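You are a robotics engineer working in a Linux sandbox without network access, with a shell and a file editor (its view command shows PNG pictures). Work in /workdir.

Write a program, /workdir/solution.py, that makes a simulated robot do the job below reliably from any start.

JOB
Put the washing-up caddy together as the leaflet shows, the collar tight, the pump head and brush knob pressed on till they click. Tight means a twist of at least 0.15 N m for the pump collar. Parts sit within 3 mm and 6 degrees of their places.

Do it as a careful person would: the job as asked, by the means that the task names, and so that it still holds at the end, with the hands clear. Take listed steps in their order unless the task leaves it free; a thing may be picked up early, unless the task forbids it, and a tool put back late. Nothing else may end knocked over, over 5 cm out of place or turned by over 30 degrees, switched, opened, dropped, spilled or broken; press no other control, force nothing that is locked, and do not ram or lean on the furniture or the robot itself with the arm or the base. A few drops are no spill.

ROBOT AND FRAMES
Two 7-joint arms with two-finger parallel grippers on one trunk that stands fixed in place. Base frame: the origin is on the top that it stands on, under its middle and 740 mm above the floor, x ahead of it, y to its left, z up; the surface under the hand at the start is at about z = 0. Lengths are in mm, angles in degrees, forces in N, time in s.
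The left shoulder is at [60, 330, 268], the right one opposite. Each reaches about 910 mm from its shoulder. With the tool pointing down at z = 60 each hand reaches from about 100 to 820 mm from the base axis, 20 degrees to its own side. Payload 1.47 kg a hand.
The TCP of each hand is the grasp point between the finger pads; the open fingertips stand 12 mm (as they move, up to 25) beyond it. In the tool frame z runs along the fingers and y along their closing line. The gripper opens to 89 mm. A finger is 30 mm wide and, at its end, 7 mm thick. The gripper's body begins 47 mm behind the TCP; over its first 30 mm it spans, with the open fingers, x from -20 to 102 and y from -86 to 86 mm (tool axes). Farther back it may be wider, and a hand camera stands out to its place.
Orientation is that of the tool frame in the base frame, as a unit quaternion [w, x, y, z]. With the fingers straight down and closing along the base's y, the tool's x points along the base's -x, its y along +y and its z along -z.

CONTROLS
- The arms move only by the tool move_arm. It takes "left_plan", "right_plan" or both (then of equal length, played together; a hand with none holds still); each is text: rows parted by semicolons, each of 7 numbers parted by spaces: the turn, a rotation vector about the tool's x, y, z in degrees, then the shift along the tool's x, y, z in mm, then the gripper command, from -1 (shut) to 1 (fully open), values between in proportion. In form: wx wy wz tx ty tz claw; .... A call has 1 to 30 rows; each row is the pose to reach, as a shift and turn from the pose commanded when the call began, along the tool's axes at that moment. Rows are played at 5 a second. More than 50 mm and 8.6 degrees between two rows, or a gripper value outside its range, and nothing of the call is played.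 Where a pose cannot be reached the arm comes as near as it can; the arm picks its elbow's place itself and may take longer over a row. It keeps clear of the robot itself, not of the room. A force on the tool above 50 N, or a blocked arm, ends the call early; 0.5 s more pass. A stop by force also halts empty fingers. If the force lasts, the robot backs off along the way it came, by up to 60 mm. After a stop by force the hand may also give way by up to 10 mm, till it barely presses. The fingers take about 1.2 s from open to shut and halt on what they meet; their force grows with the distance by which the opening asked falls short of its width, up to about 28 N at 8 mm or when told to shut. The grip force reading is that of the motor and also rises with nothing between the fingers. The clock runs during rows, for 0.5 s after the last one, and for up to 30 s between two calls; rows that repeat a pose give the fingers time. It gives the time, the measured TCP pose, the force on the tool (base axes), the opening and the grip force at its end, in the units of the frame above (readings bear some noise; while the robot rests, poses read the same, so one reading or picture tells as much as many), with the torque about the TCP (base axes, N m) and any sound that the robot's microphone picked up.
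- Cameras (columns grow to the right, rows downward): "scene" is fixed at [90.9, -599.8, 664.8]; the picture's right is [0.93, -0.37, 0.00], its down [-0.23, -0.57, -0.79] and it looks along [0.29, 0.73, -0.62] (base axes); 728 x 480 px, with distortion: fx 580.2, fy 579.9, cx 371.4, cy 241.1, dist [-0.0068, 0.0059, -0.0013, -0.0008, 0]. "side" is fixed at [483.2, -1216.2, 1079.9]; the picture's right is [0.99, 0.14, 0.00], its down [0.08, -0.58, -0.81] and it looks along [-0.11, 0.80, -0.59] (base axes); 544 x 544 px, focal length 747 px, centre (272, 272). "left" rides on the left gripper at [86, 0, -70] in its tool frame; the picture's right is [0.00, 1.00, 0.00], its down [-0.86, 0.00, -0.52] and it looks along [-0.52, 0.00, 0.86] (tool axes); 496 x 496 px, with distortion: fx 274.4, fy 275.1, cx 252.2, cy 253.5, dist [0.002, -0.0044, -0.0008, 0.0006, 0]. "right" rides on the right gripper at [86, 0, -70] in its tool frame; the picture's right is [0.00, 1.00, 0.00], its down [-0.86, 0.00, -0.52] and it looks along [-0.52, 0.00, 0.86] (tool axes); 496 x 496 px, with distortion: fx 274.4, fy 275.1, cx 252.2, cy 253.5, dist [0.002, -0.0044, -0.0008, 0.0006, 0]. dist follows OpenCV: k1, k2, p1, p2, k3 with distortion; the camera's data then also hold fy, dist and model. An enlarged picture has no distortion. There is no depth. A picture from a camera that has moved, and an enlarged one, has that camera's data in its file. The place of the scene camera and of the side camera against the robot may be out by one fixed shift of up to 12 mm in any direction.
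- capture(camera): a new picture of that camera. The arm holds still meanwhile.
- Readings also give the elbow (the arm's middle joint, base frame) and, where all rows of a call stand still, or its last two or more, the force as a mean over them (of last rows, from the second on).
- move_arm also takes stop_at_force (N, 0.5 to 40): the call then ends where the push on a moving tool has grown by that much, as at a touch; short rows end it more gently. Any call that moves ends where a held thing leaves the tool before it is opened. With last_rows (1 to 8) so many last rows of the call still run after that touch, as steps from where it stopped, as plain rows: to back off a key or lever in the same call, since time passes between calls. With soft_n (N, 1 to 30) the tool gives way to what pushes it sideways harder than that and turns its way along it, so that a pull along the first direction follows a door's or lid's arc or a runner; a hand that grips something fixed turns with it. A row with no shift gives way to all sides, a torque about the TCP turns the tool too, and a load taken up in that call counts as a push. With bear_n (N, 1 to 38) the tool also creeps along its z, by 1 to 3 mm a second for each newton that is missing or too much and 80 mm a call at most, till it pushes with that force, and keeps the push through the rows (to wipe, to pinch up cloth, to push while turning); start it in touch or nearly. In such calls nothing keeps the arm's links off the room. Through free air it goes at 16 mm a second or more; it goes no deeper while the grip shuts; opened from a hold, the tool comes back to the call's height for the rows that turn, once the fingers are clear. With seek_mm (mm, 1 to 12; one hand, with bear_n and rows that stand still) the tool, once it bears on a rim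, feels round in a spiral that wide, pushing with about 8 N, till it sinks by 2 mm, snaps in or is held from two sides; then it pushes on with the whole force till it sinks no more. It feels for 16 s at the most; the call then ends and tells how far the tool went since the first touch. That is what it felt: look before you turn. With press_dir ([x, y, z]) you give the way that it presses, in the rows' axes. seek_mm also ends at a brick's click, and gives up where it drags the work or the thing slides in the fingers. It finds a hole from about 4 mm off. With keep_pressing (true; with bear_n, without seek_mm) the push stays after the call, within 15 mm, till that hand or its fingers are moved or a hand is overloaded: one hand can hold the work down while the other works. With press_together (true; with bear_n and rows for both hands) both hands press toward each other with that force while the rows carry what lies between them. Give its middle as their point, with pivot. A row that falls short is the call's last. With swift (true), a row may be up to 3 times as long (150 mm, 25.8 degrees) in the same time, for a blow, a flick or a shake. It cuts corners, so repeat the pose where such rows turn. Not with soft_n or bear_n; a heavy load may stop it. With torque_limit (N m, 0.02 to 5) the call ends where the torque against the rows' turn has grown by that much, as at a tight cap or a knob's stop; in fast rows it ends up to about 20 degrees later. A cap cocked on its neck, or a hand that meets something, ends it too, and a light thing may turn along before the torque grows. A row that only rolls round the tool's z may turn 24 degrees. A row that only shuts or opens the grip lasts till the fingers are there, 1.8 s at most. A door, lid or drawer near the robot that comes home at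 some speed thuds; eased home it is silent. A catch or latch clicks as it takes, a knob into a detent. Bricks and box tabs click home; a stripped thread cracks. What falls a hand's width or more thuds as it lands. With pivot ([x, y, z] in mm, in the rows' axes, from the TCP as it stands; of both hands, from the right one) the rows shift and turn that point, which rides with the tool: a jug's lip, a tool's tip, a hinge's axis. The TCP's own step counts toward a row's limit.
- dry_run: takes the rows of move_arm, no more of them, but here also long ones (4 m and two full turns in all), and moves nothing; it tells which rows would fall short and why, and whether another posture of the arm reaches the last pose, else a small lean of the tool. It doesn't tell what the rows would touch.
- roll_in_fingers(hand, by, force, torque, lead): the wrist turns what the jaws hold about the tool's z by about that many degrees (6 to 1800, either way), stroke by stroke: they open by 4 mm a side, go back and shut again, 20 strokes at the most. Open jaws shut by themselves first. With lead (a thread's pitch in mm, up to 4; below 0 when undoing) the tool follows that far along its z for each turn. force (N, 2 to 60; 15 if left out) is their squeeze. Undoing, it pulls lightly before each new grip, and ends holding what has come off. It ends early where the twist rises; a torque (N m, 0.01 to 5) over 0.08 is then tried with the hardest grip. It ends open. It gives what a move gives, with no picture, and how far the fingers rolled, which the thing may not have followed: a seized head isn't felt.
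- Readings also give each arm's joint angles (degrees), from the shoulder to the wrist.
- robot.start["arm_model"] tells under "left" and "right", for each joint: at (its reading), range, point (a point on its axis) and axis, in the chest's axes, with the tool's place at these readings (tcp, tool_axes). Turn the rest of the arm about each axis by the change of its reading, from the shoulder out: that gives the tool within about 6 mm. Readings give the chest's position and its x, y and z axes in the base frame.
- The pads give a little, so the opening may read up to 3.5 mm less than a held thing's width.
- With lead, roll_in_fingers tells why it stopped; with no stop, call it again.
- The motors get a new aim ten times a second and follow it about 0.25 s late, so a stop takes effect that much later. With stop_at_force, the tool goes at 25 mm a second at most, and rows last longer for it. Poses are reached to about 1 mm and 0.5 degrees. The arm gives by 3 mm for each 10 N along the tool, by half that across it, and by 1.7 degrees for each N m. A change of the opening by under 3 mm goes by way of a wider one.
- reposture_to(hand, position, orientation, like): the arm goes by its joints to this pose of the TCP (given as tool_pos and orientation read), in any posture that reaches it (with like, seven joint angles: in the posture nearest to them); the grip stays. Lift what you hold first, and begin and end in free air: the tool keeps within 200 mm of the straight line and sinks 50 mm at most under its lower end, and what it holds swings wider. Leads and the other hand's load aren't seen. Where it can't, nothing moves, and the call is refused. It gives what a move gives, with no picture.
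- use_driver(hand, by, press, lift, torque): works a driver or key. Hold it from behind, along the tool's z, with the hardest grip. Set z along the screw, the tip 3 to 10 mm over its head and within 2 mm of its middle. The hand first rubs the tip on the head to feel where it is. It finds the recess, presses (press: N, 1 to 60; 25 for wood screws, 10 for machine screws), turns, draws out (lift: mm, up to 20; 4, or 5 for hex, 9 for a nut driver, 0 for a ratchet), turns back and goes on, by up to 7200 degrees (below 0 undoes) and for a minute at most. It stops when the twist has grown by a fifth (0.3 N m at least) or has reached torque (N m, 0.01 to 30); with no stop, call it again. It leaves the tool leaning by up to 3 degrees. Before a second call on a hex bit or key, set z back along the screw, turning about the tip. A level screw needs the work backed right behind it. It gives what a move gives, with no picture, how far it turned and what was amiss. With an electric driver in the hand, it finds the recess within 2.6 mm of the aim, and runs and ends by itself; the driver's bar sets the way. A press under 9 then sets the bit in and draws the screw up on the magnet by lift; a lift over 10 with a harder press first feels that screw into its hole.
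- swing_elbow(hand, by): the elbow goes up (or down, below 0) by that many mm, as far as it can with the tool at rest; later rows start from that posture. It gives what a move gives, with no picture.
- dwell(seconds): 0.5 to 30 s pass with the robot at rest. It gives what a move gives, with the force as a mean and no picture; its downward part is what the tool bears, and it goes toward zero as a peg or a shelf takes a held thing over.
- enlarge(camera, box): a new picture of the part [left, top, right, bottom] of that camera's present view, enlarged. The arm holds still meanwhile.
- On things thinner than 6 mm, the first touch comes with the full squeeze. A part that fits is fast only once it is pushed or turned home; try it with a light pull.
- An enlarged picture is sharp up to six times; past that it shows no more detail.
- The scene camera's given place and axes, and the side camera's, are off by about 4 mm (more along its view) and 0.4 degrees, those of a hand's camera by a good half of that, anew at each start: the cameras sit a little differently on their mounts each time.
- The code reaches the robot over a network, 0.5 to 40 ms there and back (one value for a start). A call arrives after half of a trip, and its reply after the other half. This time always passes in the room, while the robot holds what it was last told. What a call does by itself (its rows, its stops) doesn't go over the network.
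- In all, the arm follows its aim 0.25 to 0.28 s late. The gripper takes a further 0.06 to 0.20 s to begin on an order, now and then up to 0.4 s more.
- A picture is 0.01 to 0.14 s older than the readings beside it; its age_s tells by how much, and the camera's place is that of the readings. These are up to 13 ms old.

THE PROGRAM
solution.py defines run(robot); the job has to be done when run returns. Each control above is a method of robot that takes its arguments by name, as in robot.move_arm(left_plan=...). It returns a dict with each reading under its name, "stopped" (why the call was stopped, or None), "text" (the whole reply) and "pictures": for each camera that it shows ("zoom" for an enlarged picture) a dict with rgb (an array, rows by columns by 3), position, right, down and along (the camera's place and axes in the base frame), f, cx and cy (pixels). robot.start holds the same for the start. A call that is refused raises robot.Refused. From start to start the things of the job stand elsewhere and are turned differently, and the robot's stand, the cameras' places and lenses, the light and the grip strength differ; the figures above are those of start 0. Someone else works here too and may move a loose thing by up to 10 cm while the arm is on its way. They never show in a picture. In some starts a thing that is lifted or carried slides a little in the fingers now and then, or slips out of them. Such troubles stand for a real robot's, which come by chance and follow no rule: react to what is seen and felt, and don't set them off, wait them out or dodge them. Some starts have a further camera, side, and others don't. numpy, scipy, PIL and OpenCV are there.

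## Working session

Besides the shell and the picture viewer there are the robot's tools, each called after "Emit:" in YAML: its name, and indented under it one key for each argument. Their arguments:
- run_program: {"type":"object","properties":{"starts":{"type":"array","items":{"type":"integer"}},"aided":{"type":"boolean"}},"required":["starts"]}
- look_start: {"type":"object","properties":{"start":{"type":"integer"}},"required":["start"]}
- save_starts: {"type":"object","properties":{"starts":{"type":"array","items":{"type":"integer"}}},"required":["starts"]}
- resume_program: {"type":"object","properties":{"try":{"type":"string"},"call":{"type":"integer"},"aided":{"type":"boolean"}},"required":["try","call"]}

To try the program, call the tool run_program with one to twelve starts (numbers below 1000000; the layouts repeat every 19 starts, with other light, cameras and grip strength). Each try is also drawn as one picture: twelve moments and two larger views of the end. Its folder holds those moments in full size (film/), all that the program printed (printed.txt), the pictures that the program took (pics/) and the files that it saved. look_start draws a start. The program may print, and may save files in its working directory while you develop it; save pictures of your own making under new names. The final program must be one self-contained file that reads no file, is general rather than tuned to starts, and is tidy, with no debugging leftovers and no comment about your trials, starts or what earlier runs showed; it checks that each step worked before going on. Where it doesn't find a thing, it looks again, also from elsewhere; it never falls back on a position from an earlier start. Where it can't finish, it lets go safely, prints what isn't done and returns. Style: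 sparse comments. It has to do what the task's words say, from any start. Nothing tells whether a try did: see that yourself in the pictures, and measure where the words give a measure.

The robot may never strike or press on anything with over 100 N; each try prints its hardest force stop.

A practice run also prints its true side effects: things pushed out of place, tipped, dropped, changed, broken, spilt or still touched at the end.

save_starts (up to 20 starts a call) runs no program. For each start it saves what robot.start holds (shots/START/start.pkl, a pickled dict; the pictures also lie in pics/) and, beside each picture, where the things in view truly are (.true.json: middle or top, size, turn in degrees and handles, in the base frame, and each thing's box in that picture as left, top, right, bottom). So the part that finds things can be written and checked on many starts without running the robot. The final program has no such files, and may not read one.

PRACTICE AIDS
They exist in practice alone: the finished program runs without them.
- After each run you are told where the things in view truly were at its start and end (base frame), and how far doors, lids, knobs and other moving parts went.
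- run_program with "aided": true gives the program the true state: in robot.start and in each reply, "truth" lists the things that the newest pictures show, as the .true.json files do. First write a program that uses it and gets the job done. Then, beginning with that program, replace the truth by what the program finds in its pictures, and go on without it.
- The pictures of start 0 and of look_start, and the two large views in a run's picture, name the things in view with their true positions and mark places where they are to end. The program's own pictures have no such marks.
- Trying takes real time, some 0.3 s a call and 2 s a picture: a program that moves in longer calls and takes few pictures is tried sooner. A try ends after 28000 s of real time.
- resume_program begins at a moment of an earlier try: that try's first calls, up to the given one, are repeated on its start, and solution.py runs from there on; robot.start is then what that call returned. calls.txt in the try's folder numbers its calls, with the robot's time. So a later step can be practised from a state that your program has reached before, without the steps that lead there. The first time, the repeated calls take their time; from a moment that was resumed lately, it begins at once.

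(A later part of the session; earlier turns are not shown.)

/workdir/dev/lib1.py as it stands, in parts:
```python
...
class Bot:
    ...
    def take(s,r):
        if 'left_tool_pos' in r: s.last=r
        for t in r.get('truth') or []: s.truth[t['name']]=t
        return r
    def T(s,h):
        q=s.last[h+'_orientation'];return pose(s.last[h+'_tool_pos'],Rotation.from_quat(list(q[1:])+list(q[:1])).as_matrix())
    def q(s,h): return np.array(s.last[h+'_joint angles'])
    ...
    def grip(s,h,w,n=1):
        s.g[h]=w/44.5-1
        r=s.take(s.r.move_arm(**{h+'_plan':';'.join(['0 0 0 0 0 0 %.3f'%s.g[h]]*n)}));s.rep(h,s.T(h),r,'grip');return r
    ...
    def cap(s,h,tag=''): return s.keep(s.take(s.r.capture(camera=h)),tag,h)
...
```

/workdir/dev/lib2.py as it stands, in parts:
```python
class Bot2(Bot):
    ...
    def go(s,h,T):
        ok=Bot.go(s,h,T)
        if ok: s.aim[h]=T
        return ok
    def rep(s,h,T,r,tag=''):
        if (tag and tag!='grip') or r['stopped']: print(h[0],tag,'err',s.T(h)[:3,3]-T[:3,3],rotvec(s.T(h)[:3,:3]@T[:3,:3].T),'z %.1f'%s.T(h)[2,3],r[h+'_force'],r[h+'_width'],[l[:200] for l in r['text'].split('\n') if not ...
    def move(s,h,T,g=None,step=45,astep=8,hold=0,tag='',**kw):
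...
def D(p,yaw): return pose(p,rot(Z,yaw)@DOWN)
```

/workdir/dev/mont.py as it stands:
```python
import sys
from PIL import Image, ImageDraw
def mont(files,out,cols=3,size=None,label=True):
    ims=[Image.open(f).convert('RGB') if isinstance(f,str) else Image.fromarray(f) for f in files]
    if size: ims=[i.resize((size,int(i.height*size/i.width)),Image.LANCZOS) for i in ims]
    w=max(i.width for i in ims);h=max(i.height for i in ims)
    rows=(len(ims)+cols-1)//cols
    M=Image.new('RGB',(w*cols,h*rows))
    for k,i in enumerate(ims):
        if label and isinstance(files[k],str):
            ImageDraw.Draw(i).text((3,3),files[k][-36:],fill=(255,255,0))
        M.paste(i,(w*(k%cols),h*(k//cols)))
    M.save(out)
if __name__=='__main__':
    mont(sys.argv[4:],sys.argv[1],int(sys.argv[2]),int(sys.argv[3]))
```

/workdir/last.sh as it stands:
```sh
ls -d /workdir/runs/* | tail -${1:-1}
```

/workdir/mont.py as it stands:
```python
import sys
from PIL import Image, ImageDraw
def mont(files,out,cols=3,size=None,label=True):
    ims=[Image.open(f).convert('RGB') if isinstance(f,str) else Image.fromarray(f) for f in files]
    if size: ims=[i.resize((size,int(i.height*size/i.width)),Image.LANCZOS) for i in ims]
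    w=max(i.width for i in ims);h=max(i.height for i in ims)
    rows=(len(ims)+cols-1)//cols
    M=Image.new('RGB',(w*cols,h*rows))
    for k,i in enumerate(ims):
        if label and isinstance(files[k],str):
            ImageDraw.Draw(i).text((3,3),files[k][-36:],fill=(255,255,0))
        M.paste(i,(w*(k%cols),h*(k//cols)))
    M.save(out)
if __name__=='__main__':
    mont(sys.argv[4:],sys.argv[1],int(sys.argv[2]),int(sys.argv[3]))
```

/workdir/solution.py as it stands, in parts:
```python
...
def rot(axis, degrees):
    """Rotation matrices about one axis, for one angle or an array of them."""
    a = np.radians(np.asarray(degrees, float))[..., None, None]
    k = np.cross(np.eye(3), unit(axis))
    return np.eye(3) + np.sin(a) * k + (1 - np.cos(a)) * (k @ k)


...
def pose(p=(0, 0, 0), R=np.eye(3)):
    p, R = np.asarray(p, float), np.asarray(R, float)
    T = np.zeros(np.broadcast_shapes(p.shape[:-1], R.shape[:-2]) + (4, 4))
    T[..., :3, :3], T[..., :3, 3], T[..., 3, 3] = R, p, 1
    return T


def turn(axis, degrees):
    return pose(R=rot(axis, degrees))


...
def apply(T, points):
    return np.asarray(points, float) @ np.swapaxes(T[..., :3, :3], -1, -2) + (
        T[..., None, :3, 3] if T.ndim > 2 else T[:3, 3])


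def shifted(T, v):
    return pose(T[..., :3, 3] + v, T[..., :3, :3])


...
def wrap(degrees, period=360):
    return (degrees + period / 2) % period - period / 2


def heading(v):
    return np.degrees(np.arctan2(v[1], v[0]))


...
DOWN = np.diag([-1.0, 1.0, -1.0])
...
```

View /workdir/v/a.png

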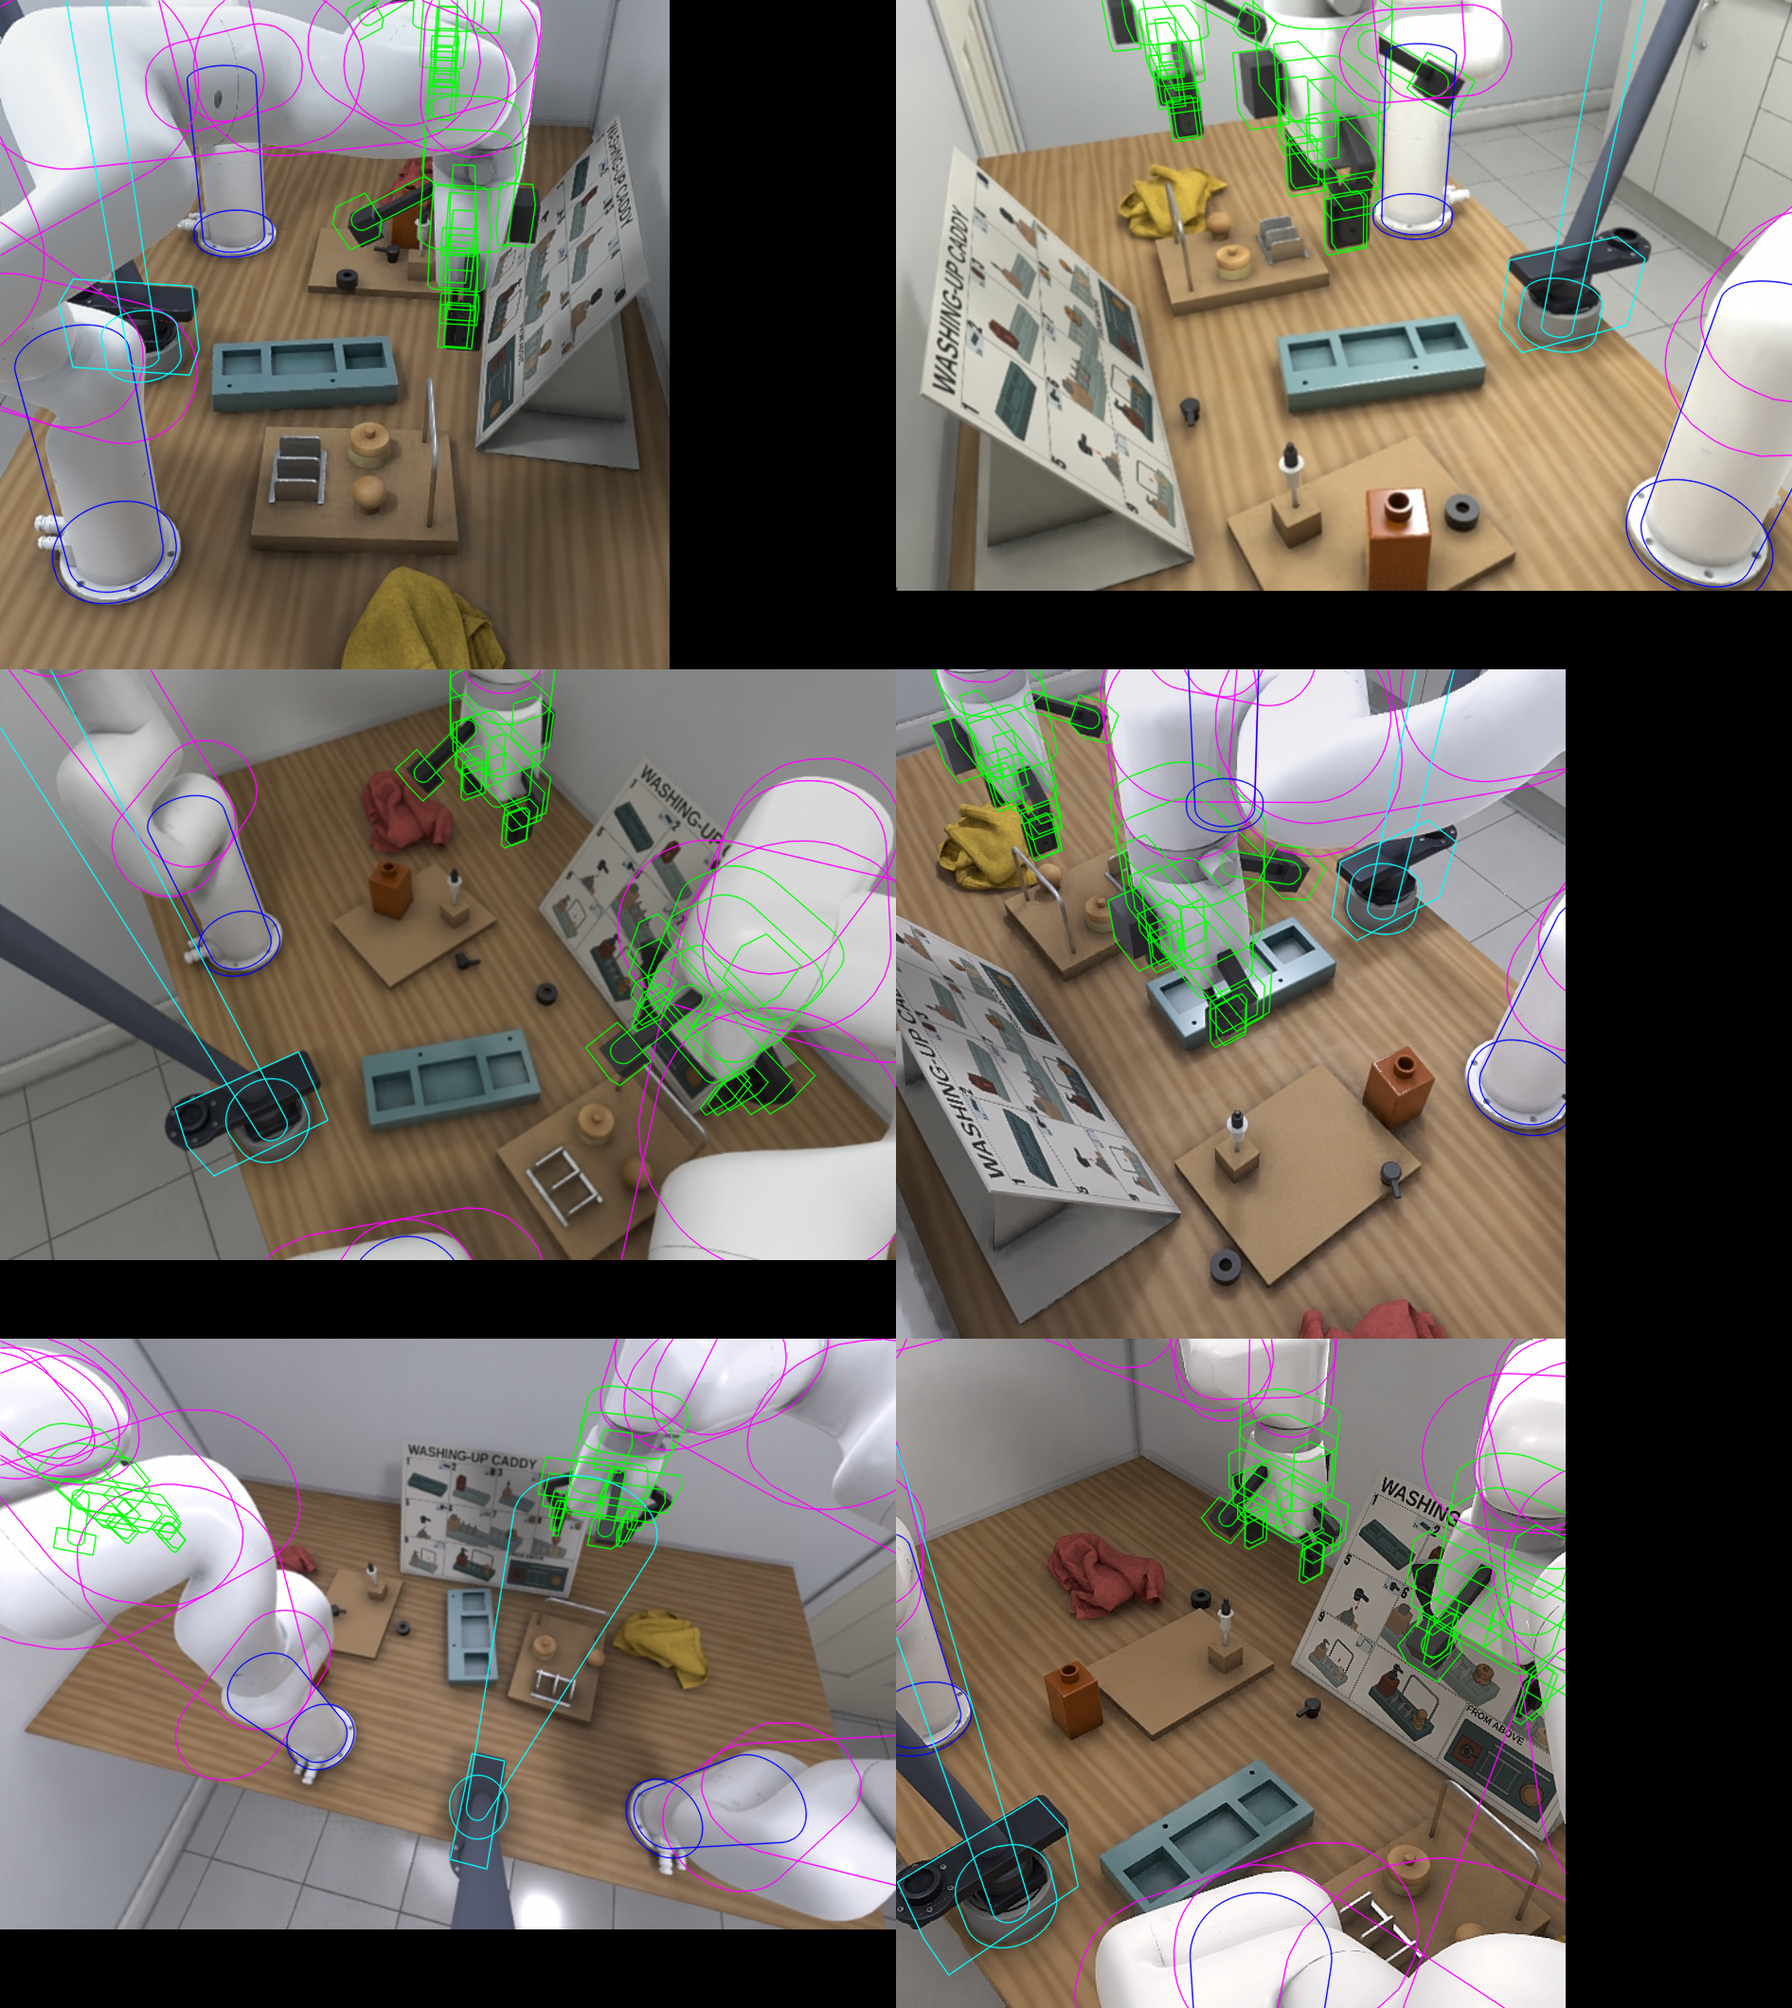

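View /workdir/v/b.png

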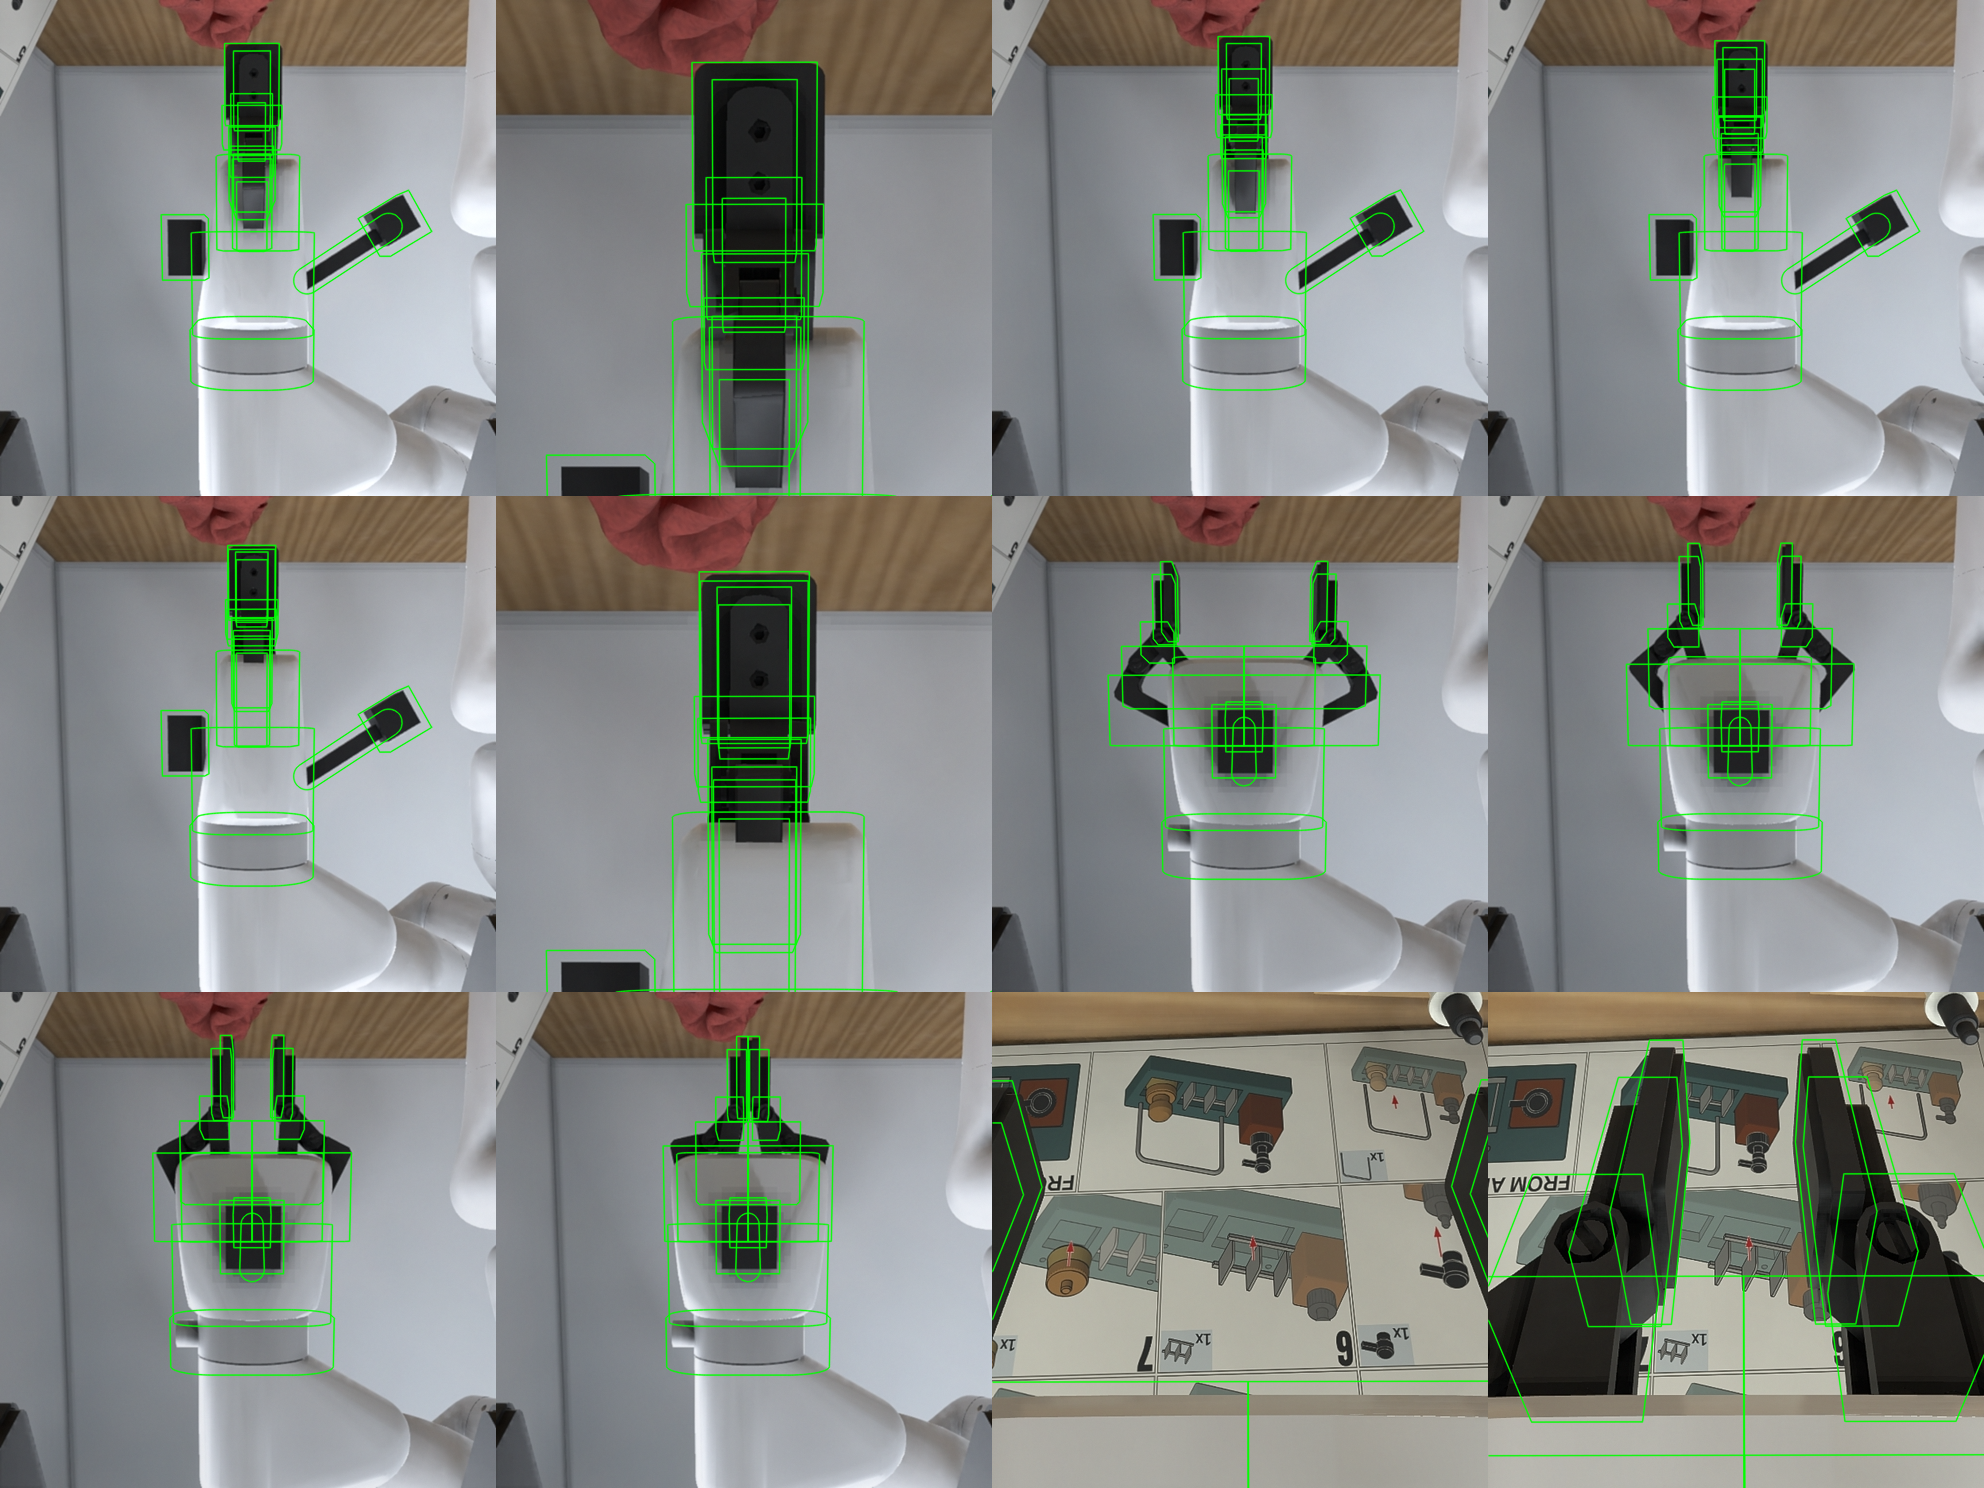

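```bash
cd /workdir; cat > dev/e4.py <<'E'
def run(robot):
    b=Bot2(robot);h='right'
    q0=b.q(h);T=pose([330,-60,200],rot(Z,150)@rot(Y,25)@DOWN)
    b.go(h,T);pickle.dump((q0,b.q(h),robot.start),open('log.pkl','wb'))
E
cat src/10* src/20* dev/lib1.py dev/lib2.py dev/e4.py > solution.py
```

```text
(no output)
```

Emit:
run_program:
  starts: [3]

```text
start 3: the program ran to its end; ended at 5 s after 1 calls; force stops 0; side effects: none; picture: runs/013_start3/film.png
truly, at the start (base frame, mm): caddy base middle [258.0, 7.0, 18.0], turned -9.0 degrees; square soap bottle middle [351.0, 273.0, 62.0], turned 72.0 degrees; soap pump middle [422.0, 199.0, 74.0], turned -81.0 degrees; sponge grate middle [297.0, -274.0, 40.0], turned -91.0 degrees; brush head middle [377.0, -236.0, 44.0], turned -91.0 degrees; cloth rail middle [441.0, -278.0, 67.0], turned -1.0 degrees; pump collar middle [270.0, 245.0, 23.0], turned 174.0 degrees; pump head middle [488.0, 12.0, 12.0], turned 81.0 degrees; brush knob middle [375.0, -337.0, 43.0], turned 138.0 degrees; rail packing middle [361.0, -276.0, 12.0], turned -91.0 degrees; leaflet middle [615.0, -20.0, 133.0], turned -90.0 degrees; pump packing middle [360.0, 230.0, 24.0], turned -81.0 degrees; yellow baby t-shirt middle [423.0, -479.0, 23.0], its own corners (two of the hem, then the upper outer ends) [[479.0, -528.0, 35.0], [327.0, -530.0, 2.0], [409.0, -384.0, 1.0], [498.0, -511.0, 27.0]], the middle of its top edge [490.0, -525.0, 2.0], 25% lying open
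truly, at the end (base frame, mm): caddy base middle [258.0, 7.0, 18.0], turned -9.0 degrees; square soap bottle middle [351.0, 273.0, 62.0], turned 72.0 degrees; soap pump middle [422.0, 199.0, 74.0], turned -81.0 degrees; sponge grate middle [297.0, -274.0, 40.0], turned -91.0 degrees; brush head middle [377.0, -236.0, 44.0], turned -91.0 degrees; cloth rail middle [441.0, -278.0, 67.0], turned -1.0 degrees; pump collar middle [270.0, 245.0, 23.0], turned 174.0 degrees; pump head middle [488.0, 12.0, 12.0], turned 81.0 degrees; brush knob middle [375.0, -337.0, 43.0], turned 138.0 degrees; rail packing middle [361.0, -276.0, 12.0], turned -91.0 degrees; leaflet middle [615.0, -20.0, 133.0], turned -90.0 degrees; pump packing middle [360.0, 230.0, 24.0], turned -81.0 degrees
r go err [ 0.  -0.7 -0.1] [ 0.04  0.11 -0.04] z 199.9 [-0.1, -0.1, 0.6] 88.9 []
    q [ 28. -18.  28. 142. -21.  54.  97.] [ 2.26  0.29 -2.25 -0.02 -0.68  0.19  0.5 ] fk [0.09 0.54 0.25]
```

```bash
cd /workdir; R=$(./last.sh); ls $R/film; cat $R/calls.txt; python3 mont.py v/a.png 1 1300 $R/film.png
```

```text
00_0s.png
01_0s.png
02_0s.png
03_5s.png
04_5s.png
05_5s.png
06_5s.png
07_5s.png
08_5s.png
09_5s.png
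10_5s.png
11_5s.png
1 5.4 s reposture_to
```

View /workdir/v/a.png

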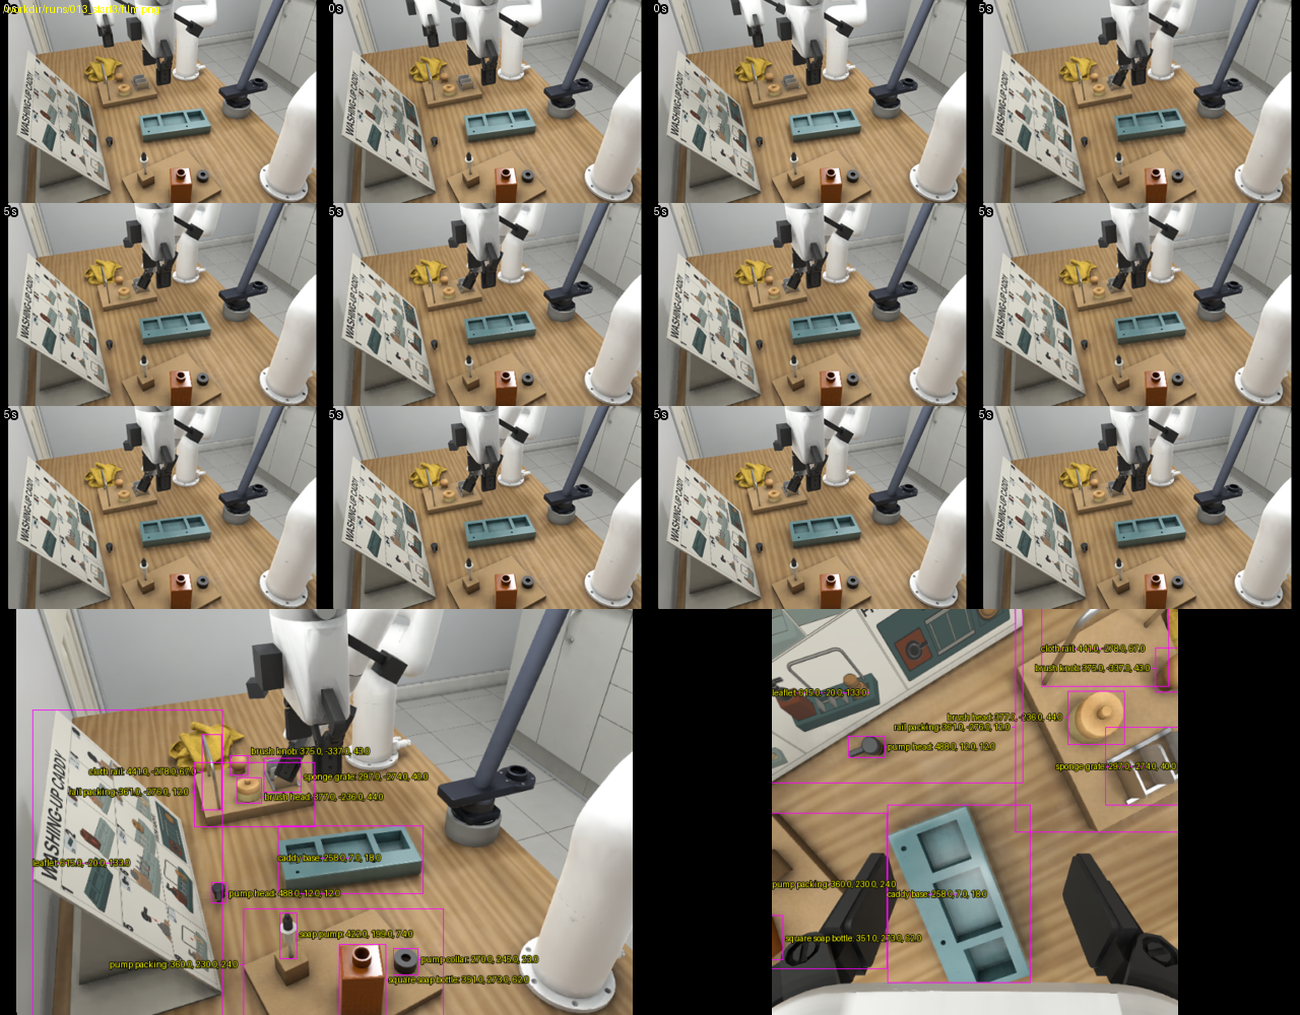

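```bash
cd /workdir; cat > dev/e5.py <<'E'
def run(robot):
    b=Bot2(robot);t=b.truth
    def C(n): return np.array(t[n]['centre'],float)
    B=pose([*C('caddy base')[:2],0],rot(Z,t['caddy base']['yaw']))
    h='left'
    b.move('right',D([400,-330,330],0));b.go(h,D([330,200,300],-30))
    def over(p,yaw,z=220,**k): return b.move(h,D([p[0],p[1],z],yaw),**k)
    def down(p,yaw,z,f=8,**k): return b.move(h,D([p[0],p[1],z],yaw),step=4,stop_at_force=f,tag='down',**k)
    def seek(f=10): b.move(h,b.aim[h],hold=1,bear_n=f,seek_mm=4,tag='seek')
    def show(): b.cap(h);print('   ',[(n,t[n]['centre'],t[n]['yaw']) for n in ('caddy base','square soap bottle','soap pump','pump collar')])
    p=C('square soap bottle');y=wrap(t['square soap bottle']['yaw'],90)
    over(p,y,260);over(p,y,14+85,step=10);b.grip(h,0);over(p,y,260,step=20)
    q=apply(B,[-80,-9.3,0]);yb=wrap(t['caddy base']['yaw'],90)
    over(q,yb,260,step=20);over(q+[2,1,0],yb,35+85+5,step=10);down(q+[2,1,0],yb,85);seek();b.grip(h,75);over(q,yb,260);show()
    q=C('square soap bottle')
    p=C('soap pump');b.grip(h,30);over(p,-20,260);over(p,-20,18+116,step=10);b.grip(h,0);over(p,-20,270,step=20)
    over(q,-20,270,step=20);over(q,-20,170,step=10);down(q,-20,120,5);b.grip(h,30);over(q,-20,260)
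    p=C('pump collar');b.grip(h,48);over(p,-20,260);over(p,-20,14+28,step=10);b.grip(h,0);over(p,-20,260,step=20)
    over(q,-20,260,step=20);over(q,-20,170,step=10);down(q,-20,110,5);seek(8);show()
    for k in range(4):
        r=b.take(robot.roll_in_fingers(hand=h,by=720,force=15,torque=0.25,lead=3));b.rep(h,b.T(h),r,'roll');show()
        if r['stopped']: break
    b.g[h]=b.last[h+'_width']/44.5-1;T=b.T(h);y=heading(-T[:3,0]);b.aim[h]=T
    b.grip(h,0)
    for k in range(3):
        r=b.move(h,b.aim[h]@turn(Z,20),astep=2,torque_limit=0.2,tag='turn');print(r[h+'_torque']);show()
    b.grip(h,50);b.move(h,shifted(b.aim[h],120*Z));b.go(h,D([330,350,330],-30))
    h='right';b.cap(h)
    p=C('cloth rail');y=t['cloth rail']['yaw']-90;q=apply(B,[30,37.7,0]);b.grip(h,24);yb=t['caddy base']['yaw']
    b.go(h,D([p[0],p[1],260],y));over(p,y,127+14,step=10,tag='at');b.grip(h,0);over(p,y,260,step=20)
    b.go(h,D([q[0],q[1],300],yb));over(q,yb,137+42,tag='hover',step=10);b.cap(h);down(q,yb,137+5,5);b.cap(h)
    seek();b.cap(h)
    b.grip(h,24);over(q,yb,260);b.cap(h)
E
cat src/10* src/20* dev/lib1.py dev/lib2.py dev/e5.py > solution.py
```

```text
(no output)
```

Emit:
run_program:
  starts: [3]
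  aided: true

```text
start 3: the program ran to its end; ended at 226 s after 63 calls; force stops 0; side effects: none; picture: runs/014_start3/film.png
truly, at the start (base frame, mm): caddy base middle [258.0, 7.0, 18.0], turned -9.0 degrees; square soap bottle middle [351.0, 273.0, 62.0], turned 72.0 degrees; soap pump middle [422.0, 199.0, 74.0], turned -81.0 degrees; sponge grate middle [297.0, -274.0, 40.0], turned -91.0 degrees; brush head middle [377.0, -236.0, 44.0], turned -91.0 degrees; cloth rail middle [441.0, -278.0, 67.0], turned -1.0 degrees; pump collar middle [270.0, 245.0, 23.0], turned 174.0 degrees; pump head middle [488.0, 12.0, 12.0], turned 81.0 degrees; brush knob middle [375.0, -337.0, 43.0], turned 138.0 degrees; rail packing middle [361.0, -276.0, 12.0], turned -91.0 degrees; leaflet middle [615.0, -20.0, 133.0], turned -90.0 degrees; pump packing middle [360.0, 230.0, 24.0], turned -81.0 degrees; yellow baby t-shirt middle [423.0, -479.0, 23.0], its own corners (two of the hem, then the upper outer ends) [[479.0, -528.0, 35.0], [327.0, -530.0, 2.0], [409.0, -384.0, 1.0], [498.0, -511.0, 27.0]], the middle of its top edge [490.0, -525.0, 2.0], 25% lying open
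truly, at the end (base frame, mm): caddy base middle [258.0, 7.0, 18.0], turned -9.0 degrees; square soap bottle middle [177.0, 11.0, 59.0], turned 80.0 degrees; soap pump middle [177.0, 11.0, 77.0], turned -66.0 degrees; sponge grate middle [296.0, -275.0, 40.0], turned -91.0 degrees; brush head middle [377.0, -236.0, 44.0], turned -91.0 degrees; cloth rail middle [288.0, 41.0, 92.0], turned 82.0 degrees; pump collar middle [177.0, 11.0, 103.0], turned 154.0 degrees; pump head middle [488.0, 12.0, 12.0], turned 81.0 degrees; brush knob middle [375.0, -337.0, 43.0], turned 138.0 degrees; pump packing middle [361.0, 230.0, 24.0], turned -81.0 degrees; red baby t-shirt middle [423.0, 467.0, 20.0], its own corners (two of the hem, then the upper outer ends) [[379.0, 488.0, 1.0], [411.0, 484.0, 2.0], [361.0, 497.0, 3.0], [454.0, 413.0, 1.0]], the middle of its top edge [430.0, 536.0, 2.0], 28% lying open; leaflet middle [615.0, -20.0, 133.0], turned -90.0 degrees; rail packing middle [361.0, -276.0, 12.0], turned -91.0 degrees
[258.0, 7.0, 18.0], -9.0), ('square soap bottle', [177.0, 11.0, 59.0], 82.0), ('soap pump', [177.0, 11.0, 77.0], -64.0), ('pump collar', [177.0, 11.0, 103.0], 156.0)]
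l turn err [ 0.1 -0.3  0.1] [-0.05 -0.19 16.76] z 120.2 [-1.2, -0.5, 0.8] 31.1 ['stopped in row 4 (left hand): the torque grew by the amount asked; the commanded pose is now the measured one']
[-0.03, 0.02, -0.03]
    [('caddy base', [258.0, 7.0, 18.0], -9.0), ('square soap bottle', [177.0, 11.0, 59.0], 80.0), ('soap pump', [177.0, 11.0, 77.0], -66.0), ('pump collar', [177.0, 11.0, 104.0], 154.0)]
l turn err [ 0.1 -0.3  0.1] [-0.17 -0.22 19.04] z 120.2 [-0.6, -0.5, 0.7] 31.6 ['stopped in row 3 (left hand): the torque grew by the amount asked; the commanded pose is now the measured one']
[-0.04, 0.03, -0.01]
    [('caddy base', [258.0, 7.0, 18.0], -9.0), ('square soap bottle', [177.0, 11.0, 59.0], 80.0), ('soap pump', [177.0, 11.0, 77.0], -66.0), ('pump collar', [177.0, 11.0, 104.0], 154.0)]
l turn err [ 0.4 -0.2  0.1] [-0.17 -0.22 19.06] z 120.2 [-0.6, -0.3, -0.3] 31.6 ['stopped in row 3 (left hand): the torque grew by the amount asked; the commanded pose is now the measured one']
[-0.01, 0.02, -0.01]
    [('caddy base', [258.0, 7.0, 18.0], -9.0), ('square soap bottle', [177.0, 11.0, 59.0], 80.0), ('soap pump', [177.0, 11.0, 77.0], -66.0), ('pump collar', [177.0, 11.0, 104.0], 154.0)]
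l go err [0.1 0.1 0.2] [-0.14 -0.08  0.09] z 330.2 [-0.6, 0.2, 0.0] 49.5 []
    q [-21. -42.  11. 135.   7.  87. 137.] [-0.69 -0.05  0.23 -0.06  0.41  0.11 -0.4 ] fk [-0.14  0.32  0.06]
r go err [ 0.7  0.2 -0.2] [-0.08 -0.08 -0.46] z 259.8 [-0.4, -0.1, 0.3] 23.9 []
    q [  1. -18.   6. 130.   2.  68. -83.] [ 0.78  0.02 -0.49 -0.02 -0.32 -0.13  0.7 ] fk [-0.26  0.84  0.44]
r at err [ 1.   0.5 -0.8] [-0.16  0.    0.11] z 140.2 [-0.2, 0.0, 0.4] 23.9 []
r go err [ 0.77 -0.14 -0.6 ] [-0.11  0.12 -0.18] z 299.4 [0.0, 0.4, -0.7] 5.5 []
    q [  22.  -10.   33.  114.    6.   74. -118.] [ 0.7   0.31 -0.77 -0.13 -0.23  0.14  0.2 ] fk [ 0.4  -0.61  0.02]
r hover err [-0.03  0.26  0.4 ] [-0.11  0.12 -0.18] z 179.4 [0.4, 0.1, -0.3] 5.5 []
r down err [ 1.27  0.16 30.7 ] [-0.01 -0.11 -0.18] z 172.7 [-0.3, -0.4, 0.1] 5.5 ["stopped in row 4 (right hand): the force on the tool changed by as much as was asked; the commanded pose now lies on the row's line, as far along as the tool got"]
r seek err [ 0.87  1.56 -2.19] [ 0.2  -0.36  0.62] z 170.5 [-3.7, 0.6, 7.7] 5.5 ['the right tool went since the first touch: [-0.7, 0.1, -2.0]']
```

```bash
cd /workdir; for R in $(./last.sh 1); do cut -c1-400 $R/printed.txt | sed "s/the force on the tool changed.*//" | head -22; done
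```

```text
l go err [ 0.2  0.5 -0.8] [-0.08  0.14 -0.27] z 299.2 [-0.3, -0.6, -0.1] 89.0 []
    q [  91.  -55.  -42.  134.  -33.   92. -148.] [-1.93  1.17  0.55  0.19  1.14 -0.98 -1.7 ] fk [0.05 0.37 0.36]
l down err [ 0.57 -0.63 33.7 ] [-0.1   0.24  0.17] z 118.7 [-1.0, 0.2, 0.9] 51.7 ["stopped in row 4 (left hand): 
l seek err [ -3.03  -0.83 -23.71] [ 0.26  0.32 -0.29] z 95.0 [0.8, 0.3, 0.9] 51.7 ['the left tool went since the first touch: [-3.5, 0.5, -23.7]', 'stopped in row 2 (left hand): it sank and bears again, or is held from two sides; the commanded pose is now the measured one']
    [('caddy base', [258.0, 7.0, 18.0], -9.0), ('square soap bottle', [178.0, 11.0, 59.0], 81.0), ('soap pump', [421.0, 199.0, 74.0], -81.0), ('pump collar', [270.0, 245.0, 23.0], 174.0)]
l down err [ 1.2 -1.  16.8] [-0.09  0.13 -0.39] z 136.8 [1.8, -0.4, 1.3] 12.3 ["stopped in row 11 (left hand): 
l down err [ 0.9 -0.5 15.7] [ 0.31  0.41 -0.51] z 125.7 [0.0, 0.6, 0.7] 30.7 ["stopped in row 13 (left hand): 
l seek err [ 3.5  -3.2   0.35] [ 0.47  0.03 -0.87] z 126.0 [-1.2, 2.2, 3.9] 30.7 ['the left tool went since the first touch: [2.6, -2.3, 0.5]']
    [('caddy base', [258.0, 7.0, 18.0], -9.0), ('square soap bottle', [178.0, 10.0, 60.0], 81.0), ('soap pump', [179.0, 9.0, 78.0], -79.0), ('pump collar', [180.0, 9.0, 112.0], 174.0)]
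l roll err [0. 0. 0.] [0. 0. 0.] z 121.6 [0.7, 0.0, 0.2] 46.5 ['fingers rolled: 720.0', 'strokes: 5']
    [('caddy base', [258.0, 7.0, 18.0], -9.0), ('square soap bottle', [177.0, 11.0, 59.0], 80.0), ('soap pump', [177.0, 11.0, 77.0], -71.0), ('pump collar', [177.0, 11.0, 106.0], 175.0)]
l roll err [0. 0. 0.] [0. 0. 0.] z 120.1 [0.0, -1.0, 0.2] 46.5 ['fingers rolled: 355.0', 'strokes: 4', 'stopped: the twist at the wrist rose to the torque asked for']
    [('caddy base', [258.0, 7.0, 18.0], -9.0), ('square soap bottle', [177.0, 11.0, 59.0], 82.0), ('soap pump', [177.0, 11.0, 77.0], -64.0), ('pump collar', [177.0, 11.0, 103.0], 156.0)]
l turn err [ 0.1 -0.3  0.1] [-0.05 -0.19 16.76] z 120.2 [-1.2, -0.5, 0.8] 31.1 ['stopped in row 4 (left hand): the torque grew by the amount asked; the commanded pose is now the measured one']
[-0.03, 0.02, -0.03]
    [('caddy base', [258.0, 7.0, 18.0], -9.0), ('square soap bottle', [177.0, 11.0, 59.0], 80.0), ('soap pump', [177.0, 11.0, 77.0], -66.0), ('pump collar', [177.0, 11.0, 104.0], 154.0)]
l turn err [ 0.1 -0.3  0.1] [-0.17 -0.22 19.04] z 120.2 [-0.6, -0.5, 0.7] 31.6 ['stopped in row 3 (left hand): the torque grew by the amount asked; the commanded pose is now the measured one']
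[-0.04, 0.03, -0.01]
    [('caddy base', [258.0, 7.0, 18.0], -9.0), ('square soap bottle', [177.0, 11.0, 59.0], 80.0), ('soap pump', [177.0, 11.0, 77.0], -66.0), ('pump collar', [177.0, 11.0, 104.0], 154.0)]
l turn err [ 0.4 -0.2  0.1] [-0.17 -0.22 19.06] z 120.2 [-0.6, -0.3, -0.3] 31.6 ['stopped in row 3 (left hand): the torque grew by the amount asked; the commanded pose is now the measured one']
[-0.01, 0.02, -0.01]
    [('caddy base', [258.0, 7.0, 18.0], -9.0), ('square soap bottle', [177.0, 11.0, 59.0], 80.0), ('soap pump', [177.0, 11.0, 77.0], -66.0), ('pump collar', [177.0, 11.0, 104.0], 154.0)]
```

```bash
cd /workdir
R=$(./last.sh); python3 mont.py v/a.png 3 500 $(ls $R/pics/*_right.png | tail -4) $R/film/11* $R/film/10*
```

```text
(no output)
```

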